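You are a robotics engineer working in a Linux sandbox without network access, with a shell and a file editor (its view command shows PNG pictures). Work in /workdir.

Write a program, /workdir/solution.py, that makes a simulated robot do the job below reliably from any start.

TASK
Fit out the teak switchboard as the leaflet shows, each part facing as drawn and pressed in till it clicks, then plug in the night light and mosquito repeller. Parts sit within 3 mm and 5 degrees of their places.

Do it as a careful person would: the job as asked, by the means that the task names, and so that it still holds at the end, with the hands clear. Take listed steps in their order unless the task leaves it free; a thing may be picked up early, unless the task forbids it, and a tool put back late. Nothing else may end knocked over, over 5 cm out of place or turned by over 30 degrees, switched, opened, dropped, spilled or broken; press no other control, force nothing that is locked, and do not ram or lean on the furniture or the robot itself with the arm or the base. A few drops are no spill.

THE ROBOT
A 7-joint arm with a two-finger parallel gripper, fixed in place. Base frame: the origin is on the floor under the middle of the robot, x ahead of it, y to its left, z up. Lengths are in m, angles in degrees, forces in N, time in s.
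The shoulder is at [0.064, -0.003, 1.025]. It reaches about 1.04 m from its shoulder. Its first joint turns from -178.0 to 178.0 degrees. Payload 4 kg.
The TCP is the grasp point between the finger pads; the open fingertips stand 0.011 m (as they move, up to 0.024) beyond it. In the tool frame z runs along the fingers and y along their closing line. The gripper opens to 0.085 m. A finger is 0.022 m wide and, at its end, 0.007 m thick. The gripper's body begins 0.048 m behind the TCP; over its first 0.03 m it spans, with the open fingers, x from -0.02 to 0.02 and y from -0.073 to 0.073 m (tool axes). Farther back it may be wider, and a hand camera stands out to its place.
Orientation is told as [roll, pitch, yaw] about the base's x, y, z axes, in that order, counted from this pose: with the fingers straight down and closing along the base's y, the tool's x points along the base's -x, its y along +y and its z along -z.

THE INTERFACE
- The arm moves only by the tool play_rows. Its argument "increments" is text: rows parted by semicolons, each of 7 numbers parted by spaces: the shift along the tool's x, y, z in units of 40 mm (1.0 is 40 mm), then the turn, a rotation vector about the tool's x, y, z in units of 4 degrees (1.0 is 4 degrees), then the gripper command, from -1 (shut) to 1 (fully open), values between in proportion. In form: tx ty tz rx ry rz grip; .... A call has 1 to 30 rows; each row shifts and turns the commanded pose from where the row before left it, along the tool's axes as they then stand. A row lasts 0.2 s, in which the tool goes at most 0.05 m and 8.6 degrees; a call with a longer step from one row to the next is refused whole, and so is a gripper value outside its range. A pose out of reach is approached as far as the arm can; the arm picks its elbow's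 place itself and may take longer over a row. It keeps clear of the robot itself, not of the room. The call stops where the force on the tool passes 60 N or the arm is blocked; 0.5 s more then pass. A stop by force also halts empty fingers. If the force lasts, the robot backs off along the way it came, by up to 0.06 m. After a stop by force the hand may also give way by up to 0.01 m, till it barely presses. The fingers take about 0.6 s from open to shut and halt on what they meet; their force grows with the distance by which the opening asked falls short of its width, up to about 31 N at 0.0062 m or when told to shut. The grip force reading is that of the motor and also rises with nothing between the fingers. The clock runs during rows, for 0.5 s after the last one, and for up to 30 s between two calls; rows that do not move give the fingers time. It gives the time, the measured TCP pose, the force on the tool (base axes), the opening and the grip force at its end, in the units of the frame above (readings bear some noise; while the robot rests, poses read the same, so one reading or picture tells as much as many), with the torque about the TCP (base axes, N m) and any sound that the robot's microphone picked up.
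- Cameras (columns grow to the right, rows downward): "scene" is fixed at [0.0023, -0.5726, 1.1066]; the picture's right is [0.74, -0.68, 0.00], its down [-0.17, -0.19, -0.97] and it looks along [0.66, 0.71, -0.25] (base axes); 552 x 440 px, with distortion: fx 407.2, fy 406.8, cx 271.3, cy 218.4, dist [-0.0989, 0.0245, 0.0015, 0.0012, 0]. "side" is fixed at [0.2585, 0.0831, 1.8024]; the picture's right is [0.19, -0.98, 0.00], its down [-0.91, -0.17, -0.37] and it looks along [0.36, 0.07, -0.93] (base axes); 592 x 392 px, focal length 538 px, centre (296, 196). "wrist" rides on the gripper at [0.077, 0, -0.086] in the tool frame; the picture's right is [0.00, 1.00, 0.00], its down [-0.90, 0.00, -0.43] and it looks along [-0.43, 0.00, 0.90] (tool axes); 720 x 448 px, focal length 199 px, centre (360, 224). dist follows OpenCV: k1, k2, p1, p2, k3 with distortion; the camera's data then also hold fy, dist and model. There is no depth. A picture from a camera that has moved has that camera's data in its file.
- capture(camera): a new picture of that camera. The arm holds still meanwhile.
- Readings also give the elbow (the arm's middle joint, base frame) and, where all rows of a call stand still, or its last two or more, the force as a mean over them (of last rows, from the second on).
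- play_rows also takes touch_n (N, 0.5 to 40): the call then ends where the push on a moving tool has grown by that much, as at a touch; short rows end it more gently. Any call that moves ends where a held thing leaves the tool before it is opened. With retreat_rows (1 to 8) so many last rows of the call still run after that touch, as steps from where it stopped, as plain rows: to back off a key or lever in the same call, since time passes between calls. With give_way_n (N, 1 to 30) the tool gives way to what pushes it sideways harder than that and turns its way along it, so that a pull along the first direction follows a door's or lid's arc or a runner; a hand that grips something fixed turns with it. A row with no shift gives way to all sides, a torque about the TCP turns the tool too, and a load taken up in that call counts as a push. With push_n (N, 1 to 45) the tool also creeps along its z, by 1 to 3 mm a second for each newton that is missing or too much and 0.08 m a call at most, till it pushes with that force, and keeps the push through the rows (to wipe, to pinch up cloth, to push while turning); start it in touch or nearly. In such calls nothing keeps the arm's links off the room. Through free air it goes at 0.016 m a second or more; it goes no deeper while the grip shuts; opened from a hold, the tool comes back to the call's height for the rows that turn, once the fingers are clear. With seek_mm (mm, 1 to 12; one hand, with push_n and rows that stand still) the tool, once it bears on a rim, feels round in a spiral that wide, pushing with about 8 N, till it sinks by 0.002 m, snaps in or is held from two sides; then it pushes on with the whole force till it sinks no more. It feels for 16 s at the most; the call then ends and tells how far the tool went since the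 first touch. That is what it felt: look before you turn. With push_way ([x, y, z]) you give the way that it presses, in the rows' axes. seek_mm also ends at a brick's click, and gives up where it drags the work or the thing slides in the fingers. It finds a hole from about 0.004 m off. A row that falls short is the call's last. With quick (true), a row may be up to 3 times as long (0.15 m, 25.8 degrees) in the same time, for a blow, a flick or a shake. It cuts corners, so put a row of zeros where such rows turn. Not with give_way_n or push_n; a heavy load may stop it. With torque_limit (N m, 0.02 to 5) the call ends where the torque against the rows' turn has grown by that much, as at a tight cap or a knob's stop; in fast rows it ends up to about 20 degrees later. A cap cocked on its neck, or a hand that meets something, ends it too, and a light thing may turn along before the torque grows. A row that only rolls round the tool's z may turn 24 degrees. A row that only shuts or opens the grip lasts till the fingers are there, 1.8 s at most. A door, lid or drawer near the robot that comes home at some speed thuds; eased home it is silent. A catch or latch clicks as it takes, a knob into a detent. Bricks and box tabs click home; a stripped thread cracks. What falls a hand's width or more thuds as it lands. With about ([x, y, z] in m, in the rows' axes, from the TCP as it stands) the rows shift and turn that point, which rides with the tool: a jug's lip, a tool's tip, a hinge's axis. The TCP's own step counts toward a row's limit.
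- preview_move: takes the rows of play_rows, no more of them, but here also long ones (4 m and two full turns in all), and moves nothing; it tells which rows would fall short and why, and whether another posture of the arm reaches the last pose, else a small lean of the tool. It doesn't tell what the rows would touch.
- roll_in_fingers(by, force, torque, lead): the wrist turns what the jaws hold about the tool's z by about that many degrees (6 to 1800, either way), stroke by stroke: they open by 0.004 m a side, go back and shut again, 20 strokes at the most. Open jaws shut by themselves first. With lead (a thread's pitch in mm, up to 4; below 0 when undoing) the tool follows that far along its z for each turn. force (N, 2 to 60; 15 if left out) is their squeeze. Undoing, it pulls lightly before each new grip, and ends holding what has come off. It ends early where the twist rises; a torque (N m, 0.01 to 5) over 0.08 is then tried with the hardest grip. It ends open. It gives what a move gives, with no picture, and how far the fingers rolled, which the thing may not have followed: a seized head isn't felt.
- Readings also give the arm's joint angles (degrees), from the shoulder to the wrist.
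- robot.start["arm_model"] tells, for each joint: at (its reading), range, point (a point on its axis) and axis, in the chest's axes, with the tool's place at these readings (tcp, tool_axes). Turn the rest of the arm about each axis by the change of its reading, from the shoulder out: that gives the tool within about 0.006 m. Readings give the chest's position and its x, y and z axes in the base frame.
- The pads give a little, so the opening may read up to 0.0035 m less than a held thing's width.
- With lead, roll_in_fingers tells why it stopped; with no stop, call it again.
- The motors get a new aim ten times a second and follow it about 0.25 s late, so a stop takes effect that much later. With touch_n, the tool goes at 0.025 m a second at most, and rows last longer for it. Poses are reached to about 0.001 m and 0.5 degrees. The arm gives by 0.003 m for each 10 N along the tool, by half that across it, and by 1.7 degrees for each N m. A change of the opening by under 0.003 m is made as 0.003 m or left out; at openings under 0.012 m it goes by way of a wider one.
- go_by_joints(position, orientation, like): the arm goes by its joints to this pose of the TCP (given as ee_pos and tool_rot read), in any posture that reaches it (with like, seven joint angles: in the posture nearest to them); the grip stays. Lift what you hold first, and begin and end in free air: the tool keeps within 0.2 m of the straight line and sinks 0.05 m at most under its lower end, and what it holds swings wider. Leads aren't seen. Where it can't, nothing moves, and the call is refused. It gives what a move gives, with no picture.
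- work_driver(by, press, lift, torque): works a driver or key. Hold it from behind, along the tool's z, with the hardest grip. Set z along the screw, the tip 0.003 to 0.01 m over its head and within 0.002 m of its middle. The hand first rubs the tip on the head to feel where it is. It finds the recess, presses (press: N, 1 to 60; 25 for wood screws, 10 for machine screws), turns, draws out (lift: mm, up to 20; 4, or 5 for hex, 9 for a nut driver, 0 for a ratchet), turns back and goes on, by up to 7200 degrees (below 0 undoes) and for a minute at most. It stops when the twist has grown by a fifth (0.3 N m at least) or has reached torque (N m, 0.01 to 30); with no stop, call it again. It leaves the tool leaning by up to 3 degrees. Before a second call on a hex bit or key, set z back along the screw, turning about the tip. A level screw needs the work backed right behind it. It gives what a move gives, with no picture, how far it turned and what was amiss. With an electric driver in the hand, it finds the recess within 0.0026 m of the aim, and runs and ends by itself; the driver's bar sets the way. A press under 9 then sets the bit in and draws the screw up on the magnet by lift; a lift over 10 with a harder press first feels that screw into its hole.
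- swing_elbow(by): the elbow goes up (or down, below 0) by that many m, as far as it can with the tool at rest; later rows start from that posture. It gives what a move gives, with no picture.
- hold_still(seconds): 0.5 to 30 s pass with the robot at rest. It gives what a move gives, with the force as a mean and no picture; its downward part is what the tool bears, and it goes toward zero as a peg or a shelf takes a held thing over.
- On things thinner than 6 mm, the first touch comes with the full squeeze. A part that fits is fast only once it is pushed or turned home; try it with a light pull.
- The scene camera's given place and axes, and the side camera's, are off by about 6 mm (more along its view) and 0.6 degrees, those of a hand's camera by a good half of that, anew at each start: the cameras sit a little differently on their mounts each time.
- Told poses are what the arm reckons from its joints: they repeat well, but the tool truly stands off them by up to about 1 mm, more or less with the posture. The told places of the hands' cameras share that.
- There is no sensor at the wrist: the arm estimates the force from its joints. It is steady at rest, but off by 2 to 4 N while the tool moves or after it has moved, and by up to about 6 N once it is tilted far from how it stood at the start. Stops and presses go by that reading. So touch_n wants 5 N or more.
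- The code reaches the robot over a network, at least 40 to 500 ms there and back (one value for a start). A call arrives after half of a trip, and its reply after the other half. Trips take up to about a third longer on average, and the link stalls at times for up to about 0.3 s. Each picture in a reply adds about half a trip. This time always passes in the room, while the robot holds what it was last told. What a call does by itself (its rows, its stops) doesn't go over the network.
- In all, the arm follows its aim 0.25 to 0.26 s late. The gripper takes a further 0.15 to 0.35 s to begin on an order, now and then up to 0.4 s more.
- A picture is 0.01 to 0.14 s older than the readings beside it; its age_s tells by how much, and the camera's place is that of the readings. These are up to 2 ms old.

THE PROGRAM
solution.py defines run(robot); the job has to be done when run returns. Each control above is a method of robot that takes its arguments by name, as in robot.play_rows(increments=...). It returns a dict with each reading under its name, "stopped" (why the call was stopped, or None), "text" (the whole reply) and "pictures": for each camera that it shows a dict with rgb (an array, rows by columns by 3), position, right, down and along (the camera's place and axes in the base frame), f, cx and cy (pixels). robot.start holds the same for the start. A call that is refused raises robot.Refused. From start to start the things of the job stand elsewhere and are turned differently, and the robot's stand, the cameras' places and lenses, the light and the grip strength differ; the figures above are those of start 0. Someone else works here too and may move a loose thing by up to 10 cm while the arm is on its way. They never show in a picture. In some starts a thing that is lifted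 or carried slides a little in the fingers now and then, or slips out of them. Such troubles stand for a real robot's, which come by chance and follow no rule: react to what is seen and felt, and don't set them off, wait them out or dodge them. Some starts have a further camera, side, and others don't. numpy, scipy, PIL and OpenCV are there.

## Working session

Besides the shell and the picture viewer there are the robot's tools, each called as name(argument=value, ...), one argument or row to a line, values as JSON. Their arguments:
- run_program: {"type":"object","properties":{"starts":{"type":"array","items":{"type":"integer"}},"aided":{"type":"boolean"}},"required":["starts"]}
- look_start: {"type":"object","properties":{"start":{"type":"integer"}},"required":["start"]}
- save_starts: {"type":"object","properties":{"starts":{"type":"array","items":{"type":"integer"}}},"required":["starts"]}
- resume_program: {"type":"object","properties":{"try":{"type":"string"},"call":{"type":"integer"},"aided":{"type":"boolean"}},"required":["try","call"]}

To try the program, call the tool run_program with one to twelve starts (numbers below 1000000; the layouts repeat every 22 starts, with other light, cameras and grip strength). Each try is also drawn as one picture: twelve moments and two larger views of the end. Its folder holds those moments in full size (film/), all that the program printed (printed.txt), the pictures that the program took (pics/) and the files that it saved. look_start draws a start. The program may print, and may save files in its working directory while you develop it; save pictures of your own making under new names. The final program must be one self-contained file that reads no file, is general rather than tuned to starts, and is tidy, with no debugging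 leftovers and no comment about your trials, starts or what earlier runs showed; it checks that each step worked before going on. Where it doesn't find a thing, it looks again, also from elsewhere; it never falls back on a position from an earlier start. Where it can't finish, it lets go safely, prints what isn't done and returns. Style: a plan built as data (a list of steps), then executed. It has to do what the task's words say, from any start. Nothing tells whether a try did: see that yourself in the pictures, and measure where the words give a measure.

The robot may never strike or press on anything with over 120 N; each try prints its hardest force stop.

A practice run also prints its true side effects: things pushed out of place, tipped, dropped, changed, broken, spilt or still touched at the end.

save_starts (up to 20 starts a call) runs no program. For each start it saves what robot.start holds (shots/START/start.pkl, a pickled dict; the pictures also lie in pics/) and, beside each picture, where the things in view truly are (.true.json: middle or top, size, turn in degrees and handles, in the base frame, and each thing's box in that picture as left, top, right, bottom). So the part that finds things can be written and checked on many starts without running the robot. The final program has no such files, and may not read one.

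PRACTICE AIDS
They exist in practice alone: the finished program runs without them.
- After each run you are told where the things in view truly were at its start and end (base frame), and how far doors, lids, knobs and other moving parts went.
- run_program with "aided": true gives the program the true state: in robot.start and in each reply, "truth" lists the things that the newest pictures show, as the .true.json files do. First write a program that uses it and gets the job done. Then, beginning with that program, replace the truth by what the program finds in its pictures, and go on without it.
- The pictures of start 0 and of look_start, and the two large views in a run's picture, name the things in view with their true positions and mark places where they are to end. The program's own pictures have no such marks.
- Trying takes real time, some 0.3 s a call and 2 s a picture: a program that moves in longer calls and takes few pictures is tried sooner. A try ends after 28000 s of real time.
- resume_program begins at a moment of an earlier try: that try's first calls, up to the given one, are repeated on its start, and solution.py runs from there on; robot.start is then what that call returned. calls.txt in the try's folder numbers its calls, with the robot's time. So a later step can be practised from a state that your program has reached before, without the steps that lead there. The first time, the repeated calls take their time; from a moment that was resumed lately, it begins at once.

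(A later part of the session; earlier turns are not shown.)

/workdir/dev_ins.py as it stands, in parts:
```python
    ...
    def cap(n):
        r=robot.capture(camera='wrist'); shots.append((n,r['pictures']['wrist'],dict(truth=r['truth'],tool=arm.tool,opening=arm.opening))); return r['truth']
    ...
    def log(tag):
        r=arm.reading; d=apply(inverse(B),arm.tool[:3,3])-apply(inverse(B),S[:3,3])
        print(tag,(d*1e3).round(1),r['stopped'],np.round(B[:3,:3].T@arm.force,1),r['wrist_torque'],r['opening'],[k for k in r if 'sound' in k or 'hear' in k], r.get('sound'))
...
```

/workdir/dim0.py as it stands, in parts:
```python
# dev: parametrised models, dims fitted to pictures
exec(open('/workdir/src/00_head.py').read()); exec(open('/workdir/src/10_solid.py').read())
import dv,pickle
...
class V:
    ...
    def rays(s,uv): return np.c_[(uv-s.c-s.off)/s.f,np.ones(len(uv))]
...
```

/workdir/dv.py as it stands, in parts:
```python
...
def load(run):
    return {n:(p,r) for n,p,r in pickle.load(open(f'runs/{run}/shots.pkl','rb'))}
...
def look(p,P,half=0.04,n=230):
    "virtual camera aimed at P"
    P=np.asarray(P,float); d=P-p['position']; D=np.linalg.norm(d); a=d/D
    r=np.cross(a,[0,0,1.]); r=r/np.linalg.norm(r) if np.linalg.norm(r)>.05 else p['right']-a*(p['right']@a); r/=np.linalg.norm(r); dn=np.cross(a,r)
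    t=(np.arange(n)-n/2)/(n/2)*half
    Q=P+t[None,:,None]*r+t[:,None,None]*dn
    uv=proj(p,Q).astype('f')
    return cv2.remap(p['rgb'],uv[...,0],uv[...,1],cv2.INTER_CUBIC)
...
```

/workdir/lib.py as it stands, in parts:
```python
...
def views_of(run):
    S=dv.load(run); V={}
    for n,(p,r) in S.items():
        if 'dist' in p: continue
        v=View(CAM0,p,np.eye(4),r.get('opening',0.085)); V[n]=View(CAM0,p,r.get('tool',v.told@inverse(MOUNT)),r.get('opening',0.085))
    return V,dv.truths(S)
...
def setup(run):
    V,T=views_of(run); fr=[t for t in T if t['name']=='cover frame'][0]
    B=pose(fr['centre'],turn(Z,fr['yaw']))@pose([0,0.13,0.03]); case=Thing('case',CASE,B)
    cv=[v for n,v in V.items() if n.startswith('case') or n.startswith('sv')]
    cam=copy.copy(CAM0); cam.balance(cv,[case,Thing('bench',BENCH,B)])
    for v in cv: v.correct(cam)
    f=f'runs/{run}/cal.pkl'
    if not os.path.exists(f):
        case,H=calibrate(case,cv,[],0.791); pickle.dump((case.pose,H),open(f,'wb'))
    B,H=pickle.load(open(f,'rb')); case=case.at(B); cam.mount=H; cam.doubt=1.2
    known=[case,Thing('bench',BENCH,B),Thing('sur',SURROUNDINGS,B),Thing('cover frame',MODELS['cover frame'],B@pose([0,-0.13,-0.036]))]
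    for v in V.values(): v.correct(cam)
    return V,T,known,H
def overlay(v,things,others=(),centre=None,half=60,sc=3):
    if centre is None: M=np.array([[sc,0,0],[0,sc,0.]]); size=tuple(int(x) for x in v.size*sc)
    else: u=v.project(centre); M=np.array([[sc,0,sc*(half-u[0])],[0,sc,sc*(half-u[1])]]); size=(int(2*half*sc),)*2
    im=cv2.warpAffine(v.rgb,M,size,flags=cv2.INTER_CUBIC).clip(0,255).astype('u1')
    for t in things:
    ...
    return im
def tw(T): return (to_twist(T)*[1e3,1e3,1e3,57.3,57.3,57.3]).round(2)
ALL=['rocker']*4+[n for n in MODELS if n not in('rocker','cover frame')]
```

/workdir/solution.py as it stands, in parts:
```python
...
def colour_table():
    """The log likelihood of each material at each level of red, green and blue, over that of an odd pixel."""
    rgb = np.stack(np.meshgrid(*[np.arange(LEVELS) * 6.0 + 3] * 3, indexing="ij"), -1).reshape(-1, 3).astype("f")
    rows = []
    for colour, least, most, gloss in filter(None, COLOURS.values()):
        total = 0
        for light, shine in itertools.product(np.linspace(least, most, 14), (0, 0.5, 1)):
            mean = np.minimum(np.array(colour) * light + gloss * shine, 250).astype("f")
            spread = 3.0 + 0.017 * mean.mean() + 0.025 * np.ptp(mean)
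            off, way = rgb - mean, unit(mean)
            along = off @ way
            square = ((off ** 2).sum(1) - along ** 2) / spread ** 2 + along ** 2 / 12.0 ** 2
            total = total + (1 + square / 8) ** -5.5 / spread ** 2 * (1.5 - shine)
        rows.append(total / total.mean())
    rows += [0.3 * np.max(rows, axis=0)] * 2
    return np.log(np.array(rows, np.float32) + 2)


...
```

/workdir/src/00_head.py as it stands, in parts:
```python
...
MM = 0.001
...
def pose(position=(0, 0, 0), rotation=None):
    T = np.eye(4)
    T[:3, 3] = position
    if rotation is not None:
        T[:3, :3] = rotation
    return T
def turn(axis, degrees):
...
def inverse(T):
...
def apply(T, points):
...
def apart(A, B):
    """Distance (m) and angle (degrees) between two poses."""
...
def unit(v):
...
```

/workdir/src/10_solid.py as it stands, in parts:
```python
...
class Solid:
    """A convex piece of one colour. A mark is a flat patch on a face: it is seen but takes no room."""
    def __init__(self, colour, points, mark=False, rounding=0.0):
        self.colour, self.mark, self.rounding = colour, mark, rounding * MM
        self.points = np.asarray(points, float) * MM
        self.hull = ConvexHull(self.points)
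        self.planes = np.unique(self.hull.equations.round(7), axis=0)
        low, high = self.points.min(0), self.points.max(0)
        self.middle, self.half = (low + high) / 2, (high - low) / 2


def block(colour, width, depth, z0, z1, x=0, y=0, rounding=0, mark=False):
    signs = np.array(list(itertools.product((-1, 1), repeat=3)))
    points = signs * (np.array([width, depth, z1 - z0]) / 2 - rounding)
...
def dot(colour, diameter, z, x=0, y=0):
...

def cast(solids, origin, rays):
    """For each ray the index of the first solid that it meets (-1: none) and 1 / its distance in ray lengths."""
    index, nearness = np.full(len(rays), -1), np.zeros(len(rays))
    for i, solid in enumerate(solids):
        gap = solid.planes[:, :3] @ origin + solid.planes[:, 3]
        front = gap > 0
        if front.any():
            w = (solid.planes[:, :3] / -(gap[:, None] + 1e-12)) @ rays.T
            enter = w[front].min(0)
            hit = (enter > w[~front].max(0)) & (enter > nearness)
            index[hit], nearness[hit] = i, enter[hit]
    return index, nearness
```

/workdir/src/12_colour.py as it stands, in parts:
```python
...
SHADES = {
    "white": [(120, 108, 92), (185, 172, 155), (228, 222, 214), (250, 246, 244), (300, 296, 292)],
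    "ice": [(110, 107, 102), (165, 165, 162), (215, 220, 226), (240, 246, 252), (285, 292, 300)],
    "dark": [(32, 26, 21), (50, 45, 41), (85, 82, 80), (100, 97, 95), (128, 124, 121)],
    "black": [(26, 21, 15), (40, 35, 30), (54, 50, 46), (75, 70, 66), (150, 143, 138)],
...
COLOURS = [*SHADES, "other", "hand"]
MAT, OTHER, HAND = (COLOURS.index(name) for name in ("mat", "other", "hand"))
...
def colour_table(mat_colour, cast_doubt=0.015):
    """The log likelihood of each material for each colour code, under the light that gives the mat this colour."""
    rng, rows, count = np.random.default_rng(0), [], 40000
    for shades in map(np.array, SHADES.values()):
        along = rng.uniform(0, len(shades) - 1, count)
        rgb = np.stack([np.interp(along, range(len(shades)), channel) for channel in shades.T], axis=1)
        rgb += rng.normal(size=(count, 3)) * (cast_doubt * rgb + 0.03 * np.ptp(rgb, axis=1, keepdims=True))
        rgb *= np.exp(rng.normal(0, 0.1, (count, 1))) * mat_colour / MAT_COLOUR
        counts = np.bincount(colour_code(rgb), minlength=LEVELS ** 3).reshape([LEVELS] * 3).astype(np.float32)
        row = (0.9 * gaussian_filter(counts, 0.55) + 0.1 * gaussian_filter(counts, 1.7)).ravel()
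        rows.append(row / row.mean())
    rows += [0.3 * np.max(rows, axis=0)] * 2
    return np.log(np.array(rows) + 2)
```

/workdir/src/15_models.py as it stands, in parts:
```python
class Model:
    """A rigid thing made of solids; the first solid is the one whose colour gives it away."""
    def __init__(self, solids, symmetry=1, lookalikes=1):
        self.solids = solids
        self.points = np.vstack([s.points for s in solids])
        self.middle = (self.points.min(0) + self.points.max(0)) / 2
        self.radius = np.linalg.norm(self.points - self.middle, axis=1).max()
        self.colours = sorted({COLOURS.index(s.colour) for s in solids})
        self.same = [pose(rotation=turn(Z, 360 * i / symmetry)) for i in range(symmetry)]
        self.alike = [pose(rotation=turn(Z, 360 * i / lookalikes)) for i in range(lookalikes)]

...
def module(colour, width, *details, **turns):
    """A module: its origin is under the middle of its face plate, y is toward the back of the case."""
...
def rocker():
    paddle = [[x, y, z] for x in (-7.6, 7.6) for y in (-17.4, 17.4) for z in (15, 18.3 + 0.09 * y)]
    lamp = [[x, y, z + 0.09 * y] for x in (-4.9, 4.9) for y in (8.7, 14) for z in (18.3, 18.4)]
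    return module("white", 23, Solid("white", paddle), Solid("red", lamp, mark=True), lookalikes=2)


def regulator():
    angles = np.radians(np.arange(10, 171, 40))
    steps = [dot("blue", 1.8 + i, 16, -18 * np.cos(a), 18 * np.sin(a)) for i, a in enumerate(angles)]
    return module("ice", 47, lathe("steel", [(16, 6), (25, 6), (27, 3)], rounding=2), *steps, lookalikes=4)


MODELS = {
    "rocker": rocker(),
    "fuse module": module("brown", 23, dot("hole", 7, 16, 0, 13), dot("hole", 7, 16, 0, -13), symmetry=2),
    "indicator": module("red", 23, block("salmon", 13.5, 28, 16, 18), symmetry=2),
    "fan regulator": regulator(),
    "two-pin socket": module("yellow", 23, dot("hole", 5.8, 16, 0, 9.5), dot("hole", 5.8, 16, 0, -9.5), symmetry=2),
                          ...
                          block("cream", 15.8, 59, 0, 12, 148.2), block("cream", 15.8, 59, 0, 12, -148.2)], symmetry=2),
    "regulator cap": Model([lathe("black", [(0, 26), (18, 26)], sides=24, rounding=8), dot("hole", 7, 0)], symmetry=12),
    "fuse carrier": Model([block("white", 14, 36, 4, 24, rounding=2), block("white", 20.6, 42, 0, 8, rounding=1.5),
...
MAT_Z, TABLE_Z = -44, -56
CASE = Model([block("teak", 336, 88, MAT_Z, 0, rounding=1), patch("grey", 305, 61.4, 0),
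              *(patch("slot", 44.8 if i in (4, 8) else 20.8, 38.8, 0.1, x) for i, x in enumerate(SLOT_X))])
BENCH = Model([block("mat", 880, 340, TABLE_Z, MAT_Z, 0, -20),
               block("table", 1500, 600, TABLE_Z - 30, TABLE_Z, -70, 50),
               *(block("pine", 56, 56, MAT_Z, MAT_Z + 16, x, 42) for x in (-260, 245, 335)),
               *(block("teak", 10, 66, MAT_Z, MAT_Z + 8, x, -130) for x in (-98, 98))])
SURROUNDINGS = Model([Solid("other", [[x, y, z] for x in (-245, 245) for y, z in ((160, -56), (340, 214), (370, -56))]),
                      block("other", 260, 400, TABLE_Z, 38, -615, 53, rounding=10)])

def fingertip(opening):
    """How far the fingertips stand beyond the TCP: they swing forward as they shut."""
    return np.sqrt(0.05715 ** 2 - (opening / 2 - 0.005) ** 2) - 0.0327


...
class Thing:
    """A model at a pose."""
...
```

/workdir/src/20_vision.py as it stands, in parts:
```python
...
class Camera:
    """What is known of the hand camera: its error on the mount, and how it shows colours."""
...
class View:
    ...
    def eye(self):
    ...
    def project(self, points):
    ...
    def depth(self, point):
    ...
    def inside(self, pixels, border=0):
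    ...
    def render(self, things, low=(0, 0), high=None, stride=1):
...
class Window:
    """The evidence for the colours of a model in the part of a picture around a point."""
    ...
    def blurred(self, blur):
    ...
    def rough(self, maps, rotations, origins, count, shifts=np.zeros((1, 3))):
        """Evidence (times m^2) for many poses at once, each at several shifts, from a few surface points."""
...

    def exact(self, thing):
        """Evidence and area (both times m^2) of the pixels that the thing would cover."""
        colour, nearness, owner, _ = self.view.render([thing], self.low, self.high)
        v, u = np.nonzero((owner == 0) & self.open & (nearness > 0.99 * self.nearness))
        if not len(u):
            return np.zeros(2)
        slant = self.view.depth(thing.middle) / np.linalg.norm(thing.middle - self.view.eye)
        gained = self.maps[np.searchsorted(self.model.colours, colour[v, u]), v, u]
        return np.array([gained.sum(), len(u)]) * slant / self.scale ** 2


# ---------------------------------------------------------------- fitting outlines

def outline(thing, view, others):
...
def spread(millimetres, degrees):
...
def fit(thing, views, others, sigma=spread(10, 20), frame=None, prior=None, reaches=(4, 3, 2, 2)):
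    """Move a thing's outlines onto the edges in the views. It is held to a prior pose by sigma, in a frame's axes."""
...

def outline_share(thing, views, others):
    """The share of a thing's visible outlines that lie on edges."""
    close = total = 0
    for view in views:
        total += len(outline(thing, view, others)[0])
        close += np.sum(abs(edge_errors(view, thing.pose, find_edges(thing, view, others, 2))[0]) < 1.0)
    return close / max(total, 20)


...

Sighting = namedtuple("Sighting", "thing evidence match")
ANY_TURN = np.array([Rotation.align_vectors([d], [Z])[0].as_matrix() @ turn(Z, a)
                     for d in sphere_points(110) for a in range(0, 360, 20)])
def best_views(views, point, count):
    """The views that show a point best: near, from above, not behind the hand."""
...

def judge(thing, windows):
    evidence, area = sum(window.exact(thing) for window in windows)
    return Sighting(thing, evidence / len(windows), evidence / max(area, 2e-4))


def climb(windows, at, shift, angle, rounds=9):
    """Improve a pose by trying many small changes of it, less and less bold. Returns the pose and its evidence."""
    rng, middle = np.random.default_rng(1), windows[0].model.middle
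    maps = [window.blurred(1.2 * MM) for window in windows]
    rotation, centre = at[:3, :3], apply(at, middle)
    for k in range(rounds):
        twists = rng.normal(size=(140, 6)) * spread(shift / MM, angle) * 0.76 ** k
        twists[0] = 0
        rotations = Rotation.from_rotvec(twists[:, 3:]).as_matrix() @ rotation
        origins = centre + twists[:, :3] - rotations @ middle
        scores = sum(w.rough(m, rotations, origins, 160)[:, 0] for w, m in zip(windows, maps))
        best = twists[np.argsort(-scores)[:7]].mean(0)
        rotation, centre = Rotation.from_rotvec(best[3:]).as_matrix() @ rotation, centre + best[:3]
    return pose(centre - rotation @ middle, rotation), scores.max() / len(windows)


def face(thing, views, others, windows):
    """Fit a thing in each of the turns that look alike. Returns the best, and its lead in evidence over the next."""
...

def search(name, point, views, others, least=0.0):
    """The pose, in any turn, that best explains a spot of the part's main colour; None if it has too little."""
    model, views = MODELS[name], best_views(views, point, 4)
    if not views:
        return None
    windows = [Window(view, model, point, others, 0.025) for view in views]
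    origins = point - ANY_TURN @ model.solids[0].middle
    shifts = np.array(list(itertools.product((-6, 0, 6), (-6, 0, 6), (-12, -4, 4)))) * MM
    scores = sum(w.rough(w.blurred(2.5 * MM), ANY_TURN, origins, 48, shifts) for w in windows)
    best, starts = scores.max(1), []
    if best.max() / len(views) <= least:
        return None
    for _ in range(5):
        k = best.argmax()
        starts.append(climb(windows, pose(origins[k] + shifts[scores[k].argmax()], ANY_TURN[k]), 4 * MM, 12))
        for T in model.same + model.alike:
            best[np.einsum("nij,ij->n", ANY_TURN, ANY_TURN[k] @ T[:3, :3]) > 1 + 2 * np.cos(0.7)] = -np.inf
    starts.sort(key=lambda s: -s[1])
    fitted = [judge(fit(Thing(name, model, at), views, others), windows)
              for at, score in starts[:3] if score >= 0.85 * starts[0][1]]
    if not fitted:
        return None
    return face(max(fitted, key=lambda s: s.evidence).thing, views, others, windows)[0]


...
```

View /workdir/v/a.png

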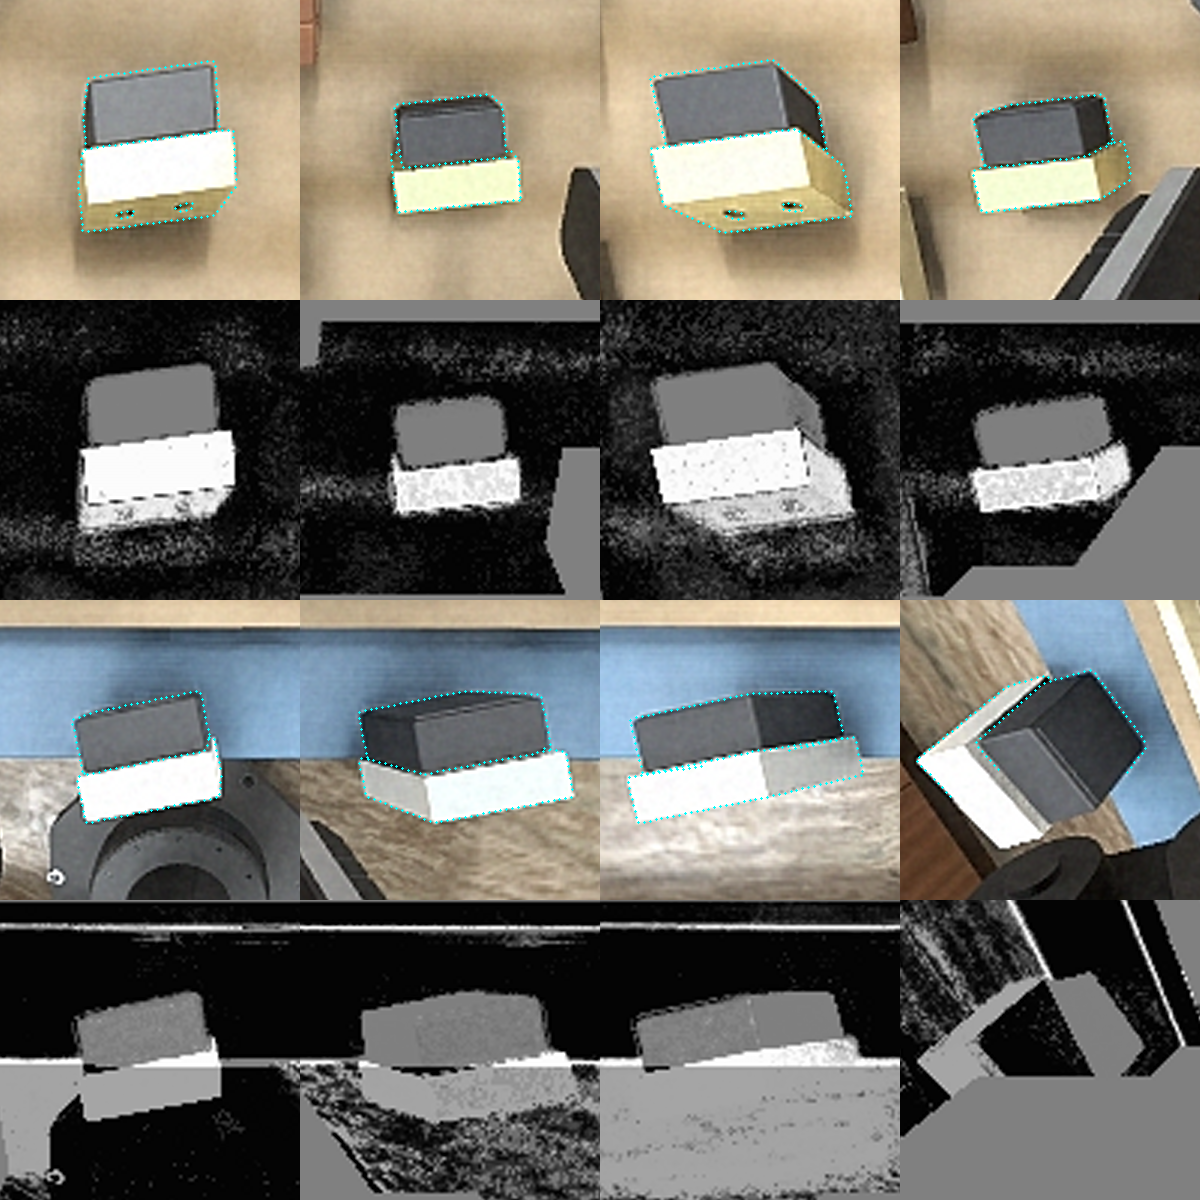

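```bash
cd /workdir && python3 - <<'EOF'
s=open('src/12_colour.py').read()
s=s.replace('''    "ice": [(110, 107, 102), (165, 165, 162), (215, 220, 226), (240, 246, 252), (285, 292, 300)],\n''','')
s=s.replace('''"white": [(120, 108, 92), (185, 172, 155), (228, 222, 214), (250, 246, 244), (300, 296, 292)]''','''"white": [(116, 108, 96), (178, 169, 158), (223, 221, 218), (247, 246, 246), (296, 295, 294)]''')
open('src/12_colour.py','w').write(s)
s=open('src/15_models.py').read()
s=s.replace('module("ice"','module("white"')
open('src/15_models.py','w').write(s)
s=open('src/20_vision.py').read()
a=s.index('    def exact(self'); b=s.index('# ---------------------------------------------------------------- fitting outlines')
s=s[:a]+'''    def exact(self, thing):
        """Sums over the pixels that the thing would cover (in m^2): of evidence, of area, and of how much better
        its small details (marks, pins) explain theirs than its main colour would."""
        colour, nearness, owner, _ = self.view.render([thing], self.low, self.high)
        v, u = np.nonzero((owner == 0) & self.open & (nearness > 0.99 * self.nearness))
        slant = self.view.depth(thing.middle) / np.linalg.norm(thing.middle - self.view.eye)
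        gained = self.maps[np.searchsorted(self.model.colours, colour[v, u]), v, u]
        plain = self.maps[self.model.colours.index(COLOURS.index(self.model.solids[0].colour)), v, u]
        detail = np.isin(colour[v, u], self.model.details)
        return np.array([gained.sum(), len(u), (gained - np.maximum(plain, 0))[detail].sum()]) * slant / self.scale ** 2


'''+s[b:]
a=s.index('def judge('); b=s.index('def climb(')
s=s[:a]+'''def judge(thing, windows):
    evidence, area, details = sum(window.exact(thing) for window in windows)
    return Sighting(thing, (evidence + 2 * details) / len(windows), evidence / max(area, 2e-4), details / len(windows))


'''+s[b:]
s=s.replace('"thing evidence match"','"thing evidence match details"')
a=s.index('def search(')
s=s[:a]+'''class Hunch:
    """The guess that a spot of a part's main colour is that part; cheaply scored in every turn, pursued if good."""

    def __init__(self, name, point, views, others):
        self.name, self.point, self.others, self.views = name, point, others, best_views(views, point, 4)
        self.model, self.score = MODELS[name], 0
        if self.views:
            self.windows = [Window(view, self.model, point, others, 0.025) for view in self.views]
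            shifts = np.array(list(itertools.product((-6, 0, 6), (-6, 0, 6), (-12, -4, 4)))) * MM
            origins = point - ANY_TURN @ self.model.solids[0].middle
            scores = np.mean([w.rough(w.blurred(2.5 * MM), ANY_TURN, origins, 32, shifts) for w in self.windows[:3]], 0)
            self.scores, self.origins, self.score = scores.max(1), origins + shifts[scores.argmax(1)], scores.max()

    def pursue(self):
        scores, starts = self.scores.copy(), []
        while len(starts) < 6 and scores.max() > 0.7 * self.score:
            k = scores.argmax()
            starts.append(climb(self.windows, pose(self.origins[k], ANY_TURN[k]), 4 * MM, 12))
            for T in self.model.same + self.model.alike:
                scores[np.einsum("nij,ij->n", ANY_TURN, ANY_TURN[k] @ T[:3, :3]) > 1 + 2 * np.cos(0.7)] = -np.inf
        starts.sort(key=lambda start: -start[1])
        fitted = [judge(fit(Thing(self.name, self.model, at), self.views, self.others), self.windows)
                  for at, score in starts[:3] if score >= starts[0][1] - 0.15 * abs(starts[0][1])]
        return face(max(fitted, key=lambda s: s.evidence).thing, self.views, self.others, self.windows)[0]


def spots(counts, views, known, board):
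    """For each colour so many points over the table where the views agree on it and nothing known explains it."""
    x, y = np.meshgrid(np.arange(-0.54, 0.68, 4 * MM), np.arange(-0.28, 0.2, 4 * MM))
    grid = apply(board, np.stack([np.stack([x, y, np.full_like(x, z * MM)], -1) for z in (-40, -28, -16, 0, 16)]))
    totals, weights = {colour: np.zeros(grid.shape[:3]) for colour in counts}, np.full(grid.shape[:3], 0.2)
    for view in views:
        expected, nearness = view.render(known, stride=3)[:2]
        pixels, to = view.project(grid), view.eye - grid
        u, v = np.moveaxis(np.clip(pixels / 3 + 0.5, 0, view.size // 3 - 1).astype(int), -1, 0)
        weight = (to[..., 2] / np.linalg.norm(to, axis=-1)) ** 3 * view.inside(pixels)
        weight *= (expected[v, u] != HAND) & (nearness[v, u] * (view.depth(grid) - 0.02) < 1)
        weights += weight
        for colour, total in totals.items():
            total += weight * view.evidence(COLOURS.index(colour), expected, view.code[::3, ::3])[v, u]
    found = {colour: [] for colour in counts}
    for colour, total in totals.items():
        layers = np.array([cv2.GaussianBlur(layer, (0, 0), 1.3) for layer in np.maximum(total / weights, -1)])
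        strength = layers.max(0)
        while len(found[colour]) < counts[colour] and strength.max() > 0.2:
            row, column = np.unravel_index(strength.argmax(), strength.shape)
            found[colour].append(grid[layers[:, row, column].argmax(), row, column])
            strength[np.hypot(x - x[row, column], y - y[row, column]) < 0.03] = -np.inf
    return found


def overlap(a, b):
    """Whether two things would stand in each other."""
    def pierces(first, second):
        middles = apply(inverse(second.pose) @ first.pose, [s.middle for s in first.model.solids if not s.mark])
        return any(np.all(abs(middles - s.middle) < s.half + MM, axis=1).any() for s in second.model.solids)
    return pierces(a, b) or pierces(b, a)


def convincing(sighting, views, others):
    """A part is taken as seen if both its colours and its outlines are there."""
    return sighting.match > 0.8 and sighting.match * outline_share(sighting.thing, views, others) > 0.9


def find_parts(names, views, known, board):
    """Look for small parts of these names (one for each mention) among the known things; returns those found."""
    wanted, found = list(names), []
    while wanted:
        colours, others, count = [MODELS[name].solids[0].colour for name in wanted], known + found, len(found)
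        pale = colours.count("white") + colours.count("yellow")
        places = spots({c: 3 + (pale if c == "white" else 0) for c in colours}, views, others, board)
        hunches = [Hunch(name, point, views, others) for name in sorted(set(wanted))
                   for point in places[MODELS[name].solids[0].colour]]
        sightings = []
        for hunch in sorted((h for h in hunches if h.score > 3e-4), key=lambda h: -h.score):
            rivals = [h.score for h in hunches if np.linalg.norm(h.point - hunch.point) < 0.02]
            peers = sorted((s.evidence for s in sightings if s.thing.name == hunch.name), reverse=True)
            ample = len(peers) > wanted.count(hunch.name) and peers[wanted.count(hunch.name)] > 2 * hunch.score
            if hunch.score > 0.7 * max(rivals) and not ample:
                sighting = hunch.pursue()
                if convincing(sighting, hunch.views, others):
                    sightings.append(sighting)
        sightings.sort(key=lambda s: -s.evidence)
        for rank, (thing, *_) in enumerate(sightings):
            if thing.name in wanted and not any(overlap(thing, s.thing) for s in sightings[:rank]):
                wanted.remove(thing.name)
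                found.append(thing)
        if len(found) == count:
            break
    return found


'''
open('src/20_vision.py','w').write(s)
s=open('src/15_models.py').read()
s=s.replace('''        self.same = [''','''        self.details = [COLOURS.index(s.colour) for s in solids if s.mark or s.colour == "brass"]
        self.same = [''',1)
open('src/15_models.py','w').write(s)
EOF
cat > t4.py <<'EOF'
from lib import *
from multiprocessing import Pool
G=pickle.load(open('gt.pkl','rb'))
def one(s):
    run=f'009_start{s}'; V,T,known,H=setup(run); t=time.time(); out=[]
    views=[v for n,v in V.items() if n!='top']
    found=find_parts(ALL,views,known,known[0].pose); out.append(f'{s} time {time.time()-t:.0f}')
    for n,P,g,t in G[run]:
        c=[f for f in found if f.name==n]
        if not c: out.append(f"  MISSING {n} {t['centre']} {t['tilt']}"); continue
        f=min(c,key=lambda f:np.linalg.norm(f.middle-t['centre']))
        d=(f.middle-t['centre'])*1e3; tilt=np.degrees(np.arccos(f.pose[2,2])); ang=min(apart(f.pose@S,P)[1] for S in f.model.same)
        vs=best_views(views,f.middle,4); j=judge(f,[Window(v,f.model,f.middle,known) for v in vs]); sh=outline_share(f,vs,known)
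        if np.linalg.norm(d)>3 or abs(tilt-t['tilt'])>8 or ang>17 or j.match*sh<1.3: out.append('  %-18s d %s tilt %3.0f/%3d ang %.0f match %.1f share %.2f'%(n,d.round(1),tilt,t['tilt'],ang,j.match,sh))
    return '\n'.join(out)
if __name__=='__main__':
    with Pool(2) as p:
        for o in p.imap(one,sys.argv[1:]): print(o)
EOF
export OMP_NUM_THREADS=1 OPENBLAS_NUM_THREADS=1; time python3 t4.py 22 23 24 25 26 27 28 29 30 31 32
```

```text
22 time 36
  three-pin socket   d [-0.6 -0.1 -0.2] tilt  78/ 79 ang 180 match 2.3 share 0.89
23 time 47
  two-pin socket     d [ 1.5 -1.5  7. ] tilt  88/ 85 ang 19 match 2.6 share 0.69
  mosquito repeller  d [ 1.6 -0.8 -3.6] tilt  82/ 90 ang 2 match 2.2 share 0.77
24 time 48
  fuse carrier       d [ 1.4 -0.5 -3.4] tilt  96/102 ang 21 match 1.9 share 0.65
  regulator cap      d [-0.8  1.2 -0. ] tilt  67/  0 ang 67 match 2.4 share 0.61
  mosquito repeller  d [-1.5 -1.  -2.9] tilt  85/ 90 ang 4 match 2.6 share 0.59
25 time 45
  fuse carrier       d [ 3.3  6.9 -4.1] tilt  41/102 ang 143 match 1.6 share 0.66
  regulator cap      d [-1.9  0.5  0.6] tilt  69/  0 ang 75 match 3.0 share 0.71
  mosquito repeller  d [-1.8 -0.9 -2.9] tilt  86/ 90 ang 1 match 2.5 share 0.70
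26 time 39
27 time 32
  rocker             d [-1.  -1.7 -0.2] tilt 172/175 ang 180 match 2.9 share 0.86
28 time 35
  fuse module        d [-6.2  1.7 -7.1] tilt  67/ 85 ang 21 match 3.1 share 0.67
  mosquito repeller  d [-0.7 -1.5 -3. ] tilt  81/ 90 ang 173 match 2.4 share 0.55
29 time 45
  fuse carrier       d [ 0.5 -0.9 -0.3] tilt 100/102 ang 25 match 2.2 share 0.82
  regulator cap      d [ 0.6 -0.3 -1.7] tilt  91/ 90 ang 179 match 2.9 share 0.84
30 time 39
  fuse carrier       d [-0.4  1.2  0.1] tilt 103/102 ang 19 match 2.4 share 0.81
  regulator cap      d [-1.1  2.3  0.4] tilt  76/  0 ang 72 match 2.8 share 0.68
31 time 40
32 time 35
  fuse carrier       d [-1.6 -7.6  1.2] tilt  13/102 ang 87 match 2.6 share 0.63
real	4m12.526s
user	7m52.834s
sys	0m1.546s
```

```bash
cd /workdir
cat > t10.py <<'EOF'
from lib import *
G=pickle.load(open('gt.pkl','rb')); run='009_start29'
V,T,known,H=setup(run); views=[v for n,v in V.items() if n!='top']
n,P,g,t=[x for x in G[run] if x[0]=='regulator cap'][0]; c=np.array(t['centre'])
ims=[]
for v in best_views(views,c,8):
    im=overlay(v,[],known,c,25,6); ims.append((255*(im/255)**0.6).astype('u1')); print(unit(v.eye-c)@P[:3,2])
dv.grid(ims,4)
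st=pickle.load(open('shots/0/start.pkl','rb')); print(st['arm_model']['range'],np.round(st['arm_model']['point'],3).tolist())
print([ (pickle.load(open(f'shots/{s}/start.pkl','rb'))['chest position']) for s in (0,3,8,12,17)])
EOF
python3 t10.py
```

```text
-0.16786469827009004
-0.31218927216901715
-0.7014475702559813
-0.6607532377337655
0.006416665389972485
-0.6687723580932983
-0.3209692439933715
[[-175.0, 175.0], [-126.0, 126.0], [-175.0, 175.0], [2.0, 145.0], [-175.0, 175.0], [-117.0, 117.0], [-175.0, 175.0]] [[0.06, 0.0, -0.128], [0.064, -0.003, 0.0], [0.109, 0.04, 0.201], [0.144, 0.092, 0.402], [0.261, 0.249, 0.33], [0.323, 0.327, 0.294], [0.323, 0.327, 0.126]]
[[-0.0001, 0.0001, 1.0248], [0.0002, -0.0001, 1.0247], [-0.0001, 0.0002, 1.0247], [0.0001, -0.0001, 1.0249], [0.0002, -0.0, 1.0248]]
```

View /workdir/v/a.png

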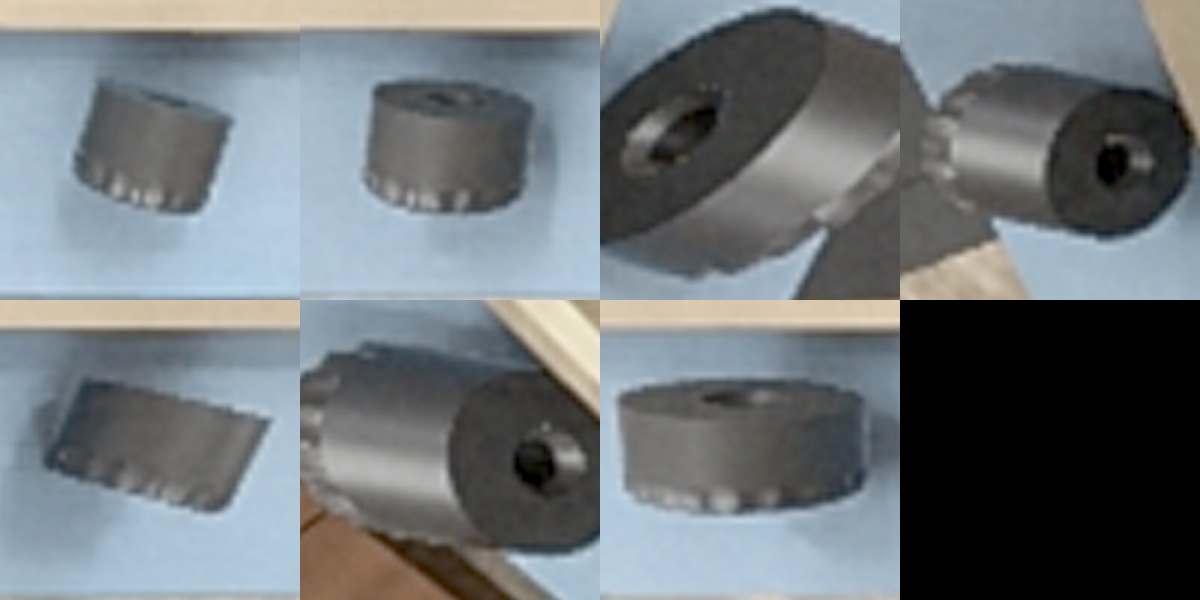

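```bash
cd /workdir && python3 - <<'EOF'
s=open('src/10_solid.py').read()
a=s.index('def cast(')
s=s[:a]+'''def cast(solids, origin, rays):
    """For each ray the index of the first solid that it meets (-1: none) and 1 / its distance in ray lengths."""
    index, nearness, ways = np.full(len(rays), -1), np.zeros(len(rays)), unit(rays)
    for i, solid in enumerate(solids):
        to, gap = solid.middle - origin, solid.planes[:, :3] @ origin + solid.planes[:, 3]
        chosen, front = np.flatnonzero((ways @ to) ** 2 >= to @ to - solid.half @ solid.half), gap > 0
        if len(chosen) and front.any():
            w = (solid.planes[:, :3] / -(gap[:, None] + 1e-12)) @ rays[chosen].T
            enter = w[front].min(0)
            hit = (enter > w[~front].max(0)) & (enter > nearness[chosen])
            index[chosen[hit]], nearness[chosen[hit]] = i, enter[hit]
    return index, nearness


'''
s=s.replace('''        self.middle, self.half = (low + high) / 2, (high - low) / 2
''','''        self.middle, self.half = (low + high) / 2, (high - low) / 2

    def moved(self, by):
        return Solid(self.colour, (self.points + by) / MM, self.mark, self.rounding / MM)
''')
s=s.replace('''        self.hull = ConvexHull(self.points)
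        self.planes = np.unique(self.hull.equations.round(7), axis=0)''','''        self.planes = np.unique(ConvexHull(self.points).equations.round(7), axis=0)''')
open('src/10_solid.py','w').write(s)

s=open('src/12_colour.py').read()
s=s.replace('return np.log(np.array(rows) + 2)','return np.log(np.array(rows, np.float32) + 2)')
open('src/12_colour.py','w').write(s)

s=open('src/15_models.py').read()
a=s.index('SURROUNDINGS = '); b=s.index('def fingertip')
s=s[:a]+'''BASKET = Model([block("other", 260, 400, TABLE_Z, 38, -615, 53, rounding=10)])
LEAFLET = Model([block("other", 490, 30, 0, 325, 0, 15)])
LEAFLET_POSE = pose(np.array([0, 160, TABLE_Z]) * MM, turn(X, -33.5))


'''+s[b:]
s=s.replace(', dot("hole", 7, 0)], symmetry=12)','], symmetry=12)')
s=s.replace('''        self.middle = (self.points.min(0) + self.points.max(0)) / 2
''','''        self.low, self.high = self.points.min(0), self.points.max(0)
        self.middle = (self.low + self.high) / 2
''')
s+='''
def fixtures(bench):
    """What stands fast, given the pose of the mat."""
    return [Thing("bench", BENCH, bench), Thing("basket", BASKET, bench), Thing("leaflet", LEAFLET, bench @ LEAFLET_POSE)]


'''
open('src/15_models.py','w').write(s)

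s=open('src/20_vision.py').read()
a=s.index('def spots('); b=s.index('def overlap(')
s=s[:a]+'''def colour_maps(colours, grid, views, known):
    """For each colour, the evidence that the views give for it at the points of a grid."""
    totals, weights = np.zeros((len(colours), *grid.shape[:-1])), np.full(grid.shape[:-1], 0.2)
    for view in views:
        expected, nearness = view.render(known, stride=2)[:2]
        pixels, to = view.project(grid), view.eye - grid
        u, v = np.moveaxis(np.clip(pixels / 2 + 0.5, 0, view.size // 2 - 1).astype(int), -1, 0)
        weight = (to[..., 2].clip(0) / np.linalg.norm(to, axis=-1)) ** 3 * view.inside(pixels)
        weight *= (expected[v, u] != HAND) & (nearness[v, u] * (view.depth(grid) - 0.02) < 1)
        weights += weight
        for colour, total in zip(colours, totals):
            total += weight * view.evidence(colour, expected, view.code[::2, ::2])[v, u]
    return totals / weights


def spots(counts, views, known, bench):
    """For each colour so many points over the table where the views agree on it and nothing known explains it."""
    x, y = np.meshgrid(np.arange(-0.54, 0.68, 4 * MM), np.arange(-0.28, 0.2, 4 * MM))
    grid = apply(bench, np.stack([np.stack([x, y, np.full_like(x, z * MM)], -1) for z in (-40, -28, -14, 4, 24)]))
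    found = {colour: [] for colour in counts}
    for colour, layers in zip(counts, colour_maps([COLOURS.index(c) for c in counts], grid, views, known)):
        layers = np.array([cv2.GaussianBlur(layer, (0, 0), 1.3) for layer in np.maximum(layers, -1)])
        strength = layers.max(0)
        while len(found[colour]) < counts[colour] and strength.max() > 0.2:
            row, column = np.unravel_index(strength.argmax(), strength.shape)
            found[colour].append(grid[layers[:, row, column].argmax(), row, column])
            strength[np.hypot(x - x[row, column], y - y[row, column]) < 0.03] = -np.inf
    return found


'''+s[b:]
s=s.replace('def find_parts(names, views, known, board):','def find_parts(names, views, known, bench):').replace('views, others, board)','views, others, bench)')
s+='''def sweep(model, views, known, heights, cell):
    """Level poses of a long thing, best first, from the match of its colours from above; heights are of its top."""
    across = np.arange(-int(model.radius / cell) - 2, int(model.radius / cell) + 3) * cell
    x, y = np.meshgrid(across, across)
    index = cast(model.solids, 10 * Z, np.c_[x.ravel(), y.ravel(), np.full(x.size, -10.0)])[0].reshape(x.shape)
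    plan = np.array([COLOURS.index(solid.colour) for solid in model.solids] + [-1])[index]
    colours, pivot = np.unique(plan[plan >= 0]), (len(across) // 2,) * 2
    x, y = np.meshgrid(*[np.arange(-0.55, 0.55, cell)] * 2)
    centre = np.mean([view.eye for view in views], axis=0)
    grid = np.stack([np.stack([x + centre[0], y + centre[1], np.full_like(x, z)], -1) for z in heights])
    maps, found = colour_maps(colours, grid, views, known).astype(np.float32), []
    for heading in np.arange(0, 180, np.degrees(1.6 * cell / model.radius)):
        spin = cv2.getRotationMatrix2D(pivot, -heading, 1)
        masks = [cv2.warpAffine((plan == colour).astype(np.float32), spin, plan.shape) for colour in colours]
        for level, points in enumerate(grid):
            score = sum(cv2.filter2D(layers[level], -1, mask) for layers, mask in zip(maps, masks))
            found.append((score.max(), pose(points.reshape(-1, 3)[score.argmax()], turn(Z, heading))))
    return [at for _, at in sorted(found, key=lambda pair: -pair[0])]


def find_long(thing, views, known, candidates, sigma):
    """The case or the frame at the best of some rough poses, either way round; None if its outlines aren't there."""
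    tries = [fit(thing.at(at @ pose(rotation=turn(Z, way))), views, known, sigma, reaches=(8, 6, 4, 3, 2, 2))
             for at in candidates for way in range(0, 360, 180 * len(thing.model.same))]
    shares = [outline_share(found, views, known) for found in tries]
    return tries[np.argmax(shares)] if max(shares) > 0.6 else None


def right_end_up(cap, views):
    """The round cap with its bore at the end that shows one, and spun so that its y axis is level."""
    rings = np.array([[r * np.cos(a), r * np.sin(a), 0] for r in (1, 3, 4.5, 7, 8.5, 10) for a in np.arange(12) / 1.9])
    vote = 0
    for view, (end, sign) in itertools.product(views, ((cap.model.low[2], -1), (cap.model.high[2], 1))):
        points = apply(cap.pose, rings * MM + end * Z)
        facing, pixels = sign * unit(view.eye - points[0]) @ cap.pose[:3, 2], view.project(points)
        if facing > 0.4 and view.inside(pixels).all():
            light = np.log(cv2.remap(view.rgb, pixels[None].astype(np.float32), None, cv2.INTER_LINEAR)[0].sum(1) + 30)
            vote += sign * facing * (light[:36].std() - light[36:].std() - 0.06)
    axis = cap.pose[:3, 2] * (-1 if vote > 0 else 1)
    level = unit(np.cross(axis, Z if abs(axis[2]) < 0.9 else cap.middle * [1, 1, 0]))
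    rotation = np.c_[np.cross(level, axis), level, axis]
    return cap.at(pose(cap.middle - rotation @ cap.model.middle, rotation))


'''
open('src/20_vision.py','w').write(s)
s=open('lib.py').read()
s=s.replace("known=[case,Thing('bench',BENCH,B),Thing('sur',SURROUNDINGS,B),","known=[case,*fixtures(B),")
open('lib.py','w').write(s)
EOF
cat > t11.py <<'EOF'
from lib import *
M=Model([*CASE.solids,block('mat',400,130,TABLE_Z,MAT_Z)])
for run in ['006_start8','006_start11']+[f'009_start{s}' for s in range(22,33)]:
    V,T=views_of(run); v=V['top']; t=time.time(); B=pickle.load(open(f'runs/{run}/cal.pkl','rb'))[0] if os.path.exists(f'runs/{run}/cal.pkl') else setup(run)[2][0].pose
    c=sweep(M,[v],[],np.arange(0.66,0.92,0.02),6*MM); t1=time.time()-t
    f=find_long(Thing('case',CASE,np.eye(4)),[v],[],c[:3],spread(30,(0.3,0.3,10)))
    print(run,tw(inverse(B)@c[0]),f and (tw(inverse(B)@f.pose),outline_share(f,[v],[]),outline_share(fit(f.at(f.pose@pose(rotation=turn(Z,180))),[v],[]),[v],[])),round(t1,1),round(time.time()-t,1))
EOF
export OMP_NUM_THREADS=1 OPENBLAS_NUM_THREADS=1; python3 t11.py
```

```text
006_start8 [ -3.01   3.76 -11.05   0.     0.   179.82] (array([ 1.09,  4.32, -2.38,  0.02, -0.  ,  0.2 ]), np.float64(0.9850107066381156), np.float64(0.9473118279569892)) 15.8 16.2
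006_start11 [   3.8    -0.77  -10.96   -0.     -0.   -179.24] (array([ 2.91, -2.19, -4.74, -0.01, -0.18,  0.19]), np.float64(0.9956188389923329), np.float64(0.944078947368421)) 13.1 13.5
009_start22 [-134.46  207.06 -110.6    -0.     -0.   -168.92] None 9.8 9.9
009_start23 [-347.02  179.43  -70.47   -0.     -0.   -169.05] None 8.6 8.7
009_start24 [ 476.82 -319.82 -130.89    0.      0.    103.06] (array([ 451.5 , -329.51, -131.28,   -0.  ,   -0.  ,   89.78]), np.float64(0.65), np.float64(0.65)) 8.3 8.5
009_start25 [   0.82   -4.78  -11.16   -0.     -0.   -179.21] (array([-1.72, -4.57, -2.27,  0.16,  0.09, -0.02]), np.float64(0.9590488771466315), np.float64(0.916776750330251)) 8.2 8.4
009_start26 [-339.91  353.57 -130.77    0.      0.     89.97] None 8.4 8.6
009_start27 [-234.75  219.25 -130.96   -0.     -0.   -168.9 ] None 8.1 8.2
009_start28 [-336.22  310.85  -70.57    0.      0.     89.99] None 8.7 8.8
009_start29 [ -92.76  213.46 -110.48   -0.     -0.   -168.92] None 8.4 8.6
009_start30 [ 387.01 -638.32  -30.69    0.      0.    140.89] (array([ 119.32, -532.48,  -52.12,    0.07,   -0.09,   40.71]), np.float64(0.6046511627906976), np.float64(0.6046511627906976)) 8.3 8.6
009_start31 [-427.23 -432.41  -50.63   -0.     -0.   -166.36] (array([-391.23, -407.11,  -32.35,    0.03,    0.05, -165.09]), np.float64(0.6714285714285714), np.float64(0.6142857142857143)) 8.7 8.9
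009_start32 [ 439.61 -382.16 -130.86    0.      0.     90.01] None 10.4 10.6
```

```bash
cd /workdir && python3 - <<'EOF'
s=open('src/20_vision.py').read()
a=s.index('def sweep('); b=s.index('def right_end_up(')
s=s[:a]+'''def from_above(views, points):
    """The colours at points of a level plane, blended from the views."""
    total, weights = 0, 0
    for view in views:
        free = (view.render([], stride=4)[0] != HAND).astype(np.float32)
        pixels, down = view.project(points).astype(np.float32), unit(view.eye - points)[..., 2]
        weight = cv2.remap(free, pixels / 4, None, cv2.INTER_NEAREST) * down.clip(0) ** 8
        total = total + cv2.remap(cv2.blur(view.rgb, (2, 2)), pixels, None, cv2.INTER_LINEAR) * weight[..., None]
        weights = weights + weight[..., None]
    return ((total + 1e-5 * MAT_COLOUR) / (weights + 1e-5)).astype(np.float32)


def sweep(model, views, heights, cell):
    """Level poses of a long thing, best first, by its likeness from above to the pictures; heights are of its top."""
    half = np.ceil((model.high[:2] + 0.02) / cell).astype(int)
    x, y = np.meshgrid(*[np.arange(-3 * n - 1, 3 * n + 2) * cell / 3 for n in half])
    index = cast(model.solids, 10 * Z, np.c_[x.ravel(), y.ravel(), np.full(x.size, -10.0)])[0].reshape(x.shape)
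    shades = np.array([np.median(SHADES[solid.colour], axis=0) for solid in model.solids] + [MAT_COLOUR], np.float32)
    plan = cv2.resize(shades[index], tuple(2 * half + 1), interpolation=cv2.INTER_AREA)
    n, centre, found = int(0.55 / cell), np.mean([view.eye[:2] for view in views], axis=0), []
    x, y = np.meshgrid(*[np.arange(-n, n + 1) * cell] * 2)
    for height in heights:
        picture = from_above(views, np.stack([x + centre[0], y + centre[1], np.full_like(x, height)], -1))
        for heading in np.arange(0, 180, np.degrees(1.4 * cell / model.radius)):
            turned = cv2.warpAffine(picture, cv2.getRotationMatrix2D((n, n), heading, 1), x.shape,
                                    borderValue=MAT_COLOUR.tolist())
            _, score, _, corner = cv2.minMaxLoc(cv2.matchTemplate(turned, plan, cv2.TM_CCOEFF_NORMED))
            offset = pose([*(corner + half - n) * cell, 0])
            found.append((score, pose([*centre, height], turn(Z, heading)) @ offset))
    return [at for _, at in sorted(found, key=lambda pair: -pair[0])]


def find_long(thing, views, known, candidates, sigma):
    """The case or the frame at the best of some rough poses, either way round; None if its outlines aren't there."""
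    tries = [fit(thing.at(at @ pose(rotation=turn(Z, way))), views, known, sigma, reaches=(8, 6, 4, 3, 2, 2))
             for at in candidates for way in range(0, 360, 180 * len(thing.model.same))]
    shares = [outline_share(found, views, known, 200) for found in tries]
    return tries[np.argmax(shares)] if max(shares) > 0.7 else None


'''+s[b:]
a=s.index('def colour_maps('); b=s.index('def overlap(')
s=s[:a]+'''def spots(counts, views, known, bench):
    """For each colour so many points over the table where the views agree on it and nothing known explains it."""
    x, y = np.meshgrid(np.arange(-0.54, 0.68, 4 * MM), np.arange(-0.28, 0.2, 4 * MM))
    grid = apply(bench, np.stack([np.stack([x, y, np.full_like(x, z * MM)], -1) for z in (-40, -28, -14, 4, 24)]))
    totals, weights = {colour: np.zeros(grid.shape[:3]) for colour in counts}, np.full(grid.shape[:3], 0.2)
    for view in views:
        expected, nearness = view.render(known, stride=3)[:2]
        pixels, down = view.project(grid), unit(view.eye - grid)[..., 2]
        u, v = np.moveaxis(np.clip(pixels / 3 + 0.5, 0, view.size // 3 - 1).astype(int), -1, 0)
        weight = down.clip(0) ** 3 * view.inside(pixels)
        weight *= (expected[v, u] != HAND) & (nearness[v, u] * (view.depth(grid) - 0.02) < 1)
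        weights += weight
        for colour, total in totals.items():
            total += weight * view.evidence(COLOURS.index(colour), expected, view.code[::3, ::3])[v, u]
    found = {colour: [] for colour in counts}
    for colour, total in totals.items():
        layers = np.array([cv2.GaussianBlur(layer, (0, 0), 1.3) for layer in np.maximum(total / weights, -1)])
        strength = layers.max(0)
        while len(found[colour]) < counts[colour] and strength.max() > 0.2:
            row, column = np.unravel_index(strength.argmax(), strength.shape)
            found[colour].append(grid[layers[:, row, column].argmax(), row, column])
            strength[np.hypot(x - x[row, column], y - y[row, column]) < 0.03] = -np.inf
    return found


'''+s[b:]
s=s.replace('def outline_share(thing, views, others):','def outline_share(thing, views, others, fewest=20):').replace('max(total, 20)','max(total, fewest)')
open('src/20_vision.py','w').write(s)
s=open('t11.py').read()
s=s.replace("sweep(M,[v],[],","sweep(CASE,[v],")
open('t11.py','w').write(s)
EOF
export OMP_NUM_THREADS=1 OPENBLAS_NUM_THREADS=1; python3 t11.py
```

```text
006_start8 [  1.24   2.69 -11.05   0.     0.   180.  ] (array([ 1.09,  4.32, -2.38,  0.02,  0.  ,  0.2 ]), np.float64(0.9850107066381156), np.float64(0.9473118279569892)) 5.2 5.6
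006_start11 [  5.79  -2.96 -10.96   0.     0.   178.21] (array([ 2.91, -2.19, -4.74, -0.01, -0.18,  0.19]), np.float64(0.9956188389923329), np.float64(0.944078947368421)) 4.6 5.2
009_start22 [ -58.04   59.67 -130.6    -0.     -0.   -179.11] None 6.7 7.1
009_start23 [ -65.77   36.39 -110.47   -0.     -0.   -179.24] None 6.1 6.6
009_start24 [  4.52  -3.8    9.11   0.     0.   178.26] (array([ 3.41,  0.2 ,  1.43, -0.  , -0.03,  0.45]), np.float64(0.9811066126855601), np.float64(0.9501347708894878)) 6.6 7.2
009_start25 [ -46.45   16.78 -131.16   -0.     -0.   -179.03] None 5.1 5.4
009_start26 [ -46.57   45.01 -130.77   -0.     -0.   -179.13] None 5.8 6.2
009_start27 [  81.69   63.74 -130.96   -0.     -0.   -179.09] None 5.0 5.5
009_start28 [ -36.78   44.56 -130.57   -0.     -0.   -179.11] None 6.5 6.9
009_start29 [ -58.45   66.07 -130.48   -0.     -0.   -179.12] None 6.2 6.6
009_start30 [-109.81   74.69 -130.69    0.      0.    179.97] None 6.2 6.6
009_start31 [  88.67   47.71 -130.63   -0.     -0.   -179.15] None 6.3 6.7
009_start32 [ -27.74   23.72 -130.86   -0.     -0.   -179.09] (array([ 0.89, -0.8 , -1.13,  0.16, -0.18,  0.25]), np.float64(0.9632063074901446), np.float64(0.9185282522996058)) 4.8 5.2
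```

```bash
cd /workdir && cat > t12.py <<'EOF'
from lib import *
V,T=views_of('009_start22'); v=V['top']
x,y=np.meshgrid(*[np.arange(-0.55,0.55,0.002)]*2)
a=from_above([v],np.stack([x+v.eye[0],y+v.eye[1],x*0+0.791],-1))
dv.grid([v.rgb.astype('u1'),a.astype('u1')],2)
EOF
python3 t12.py
```

```text
(no output)
```

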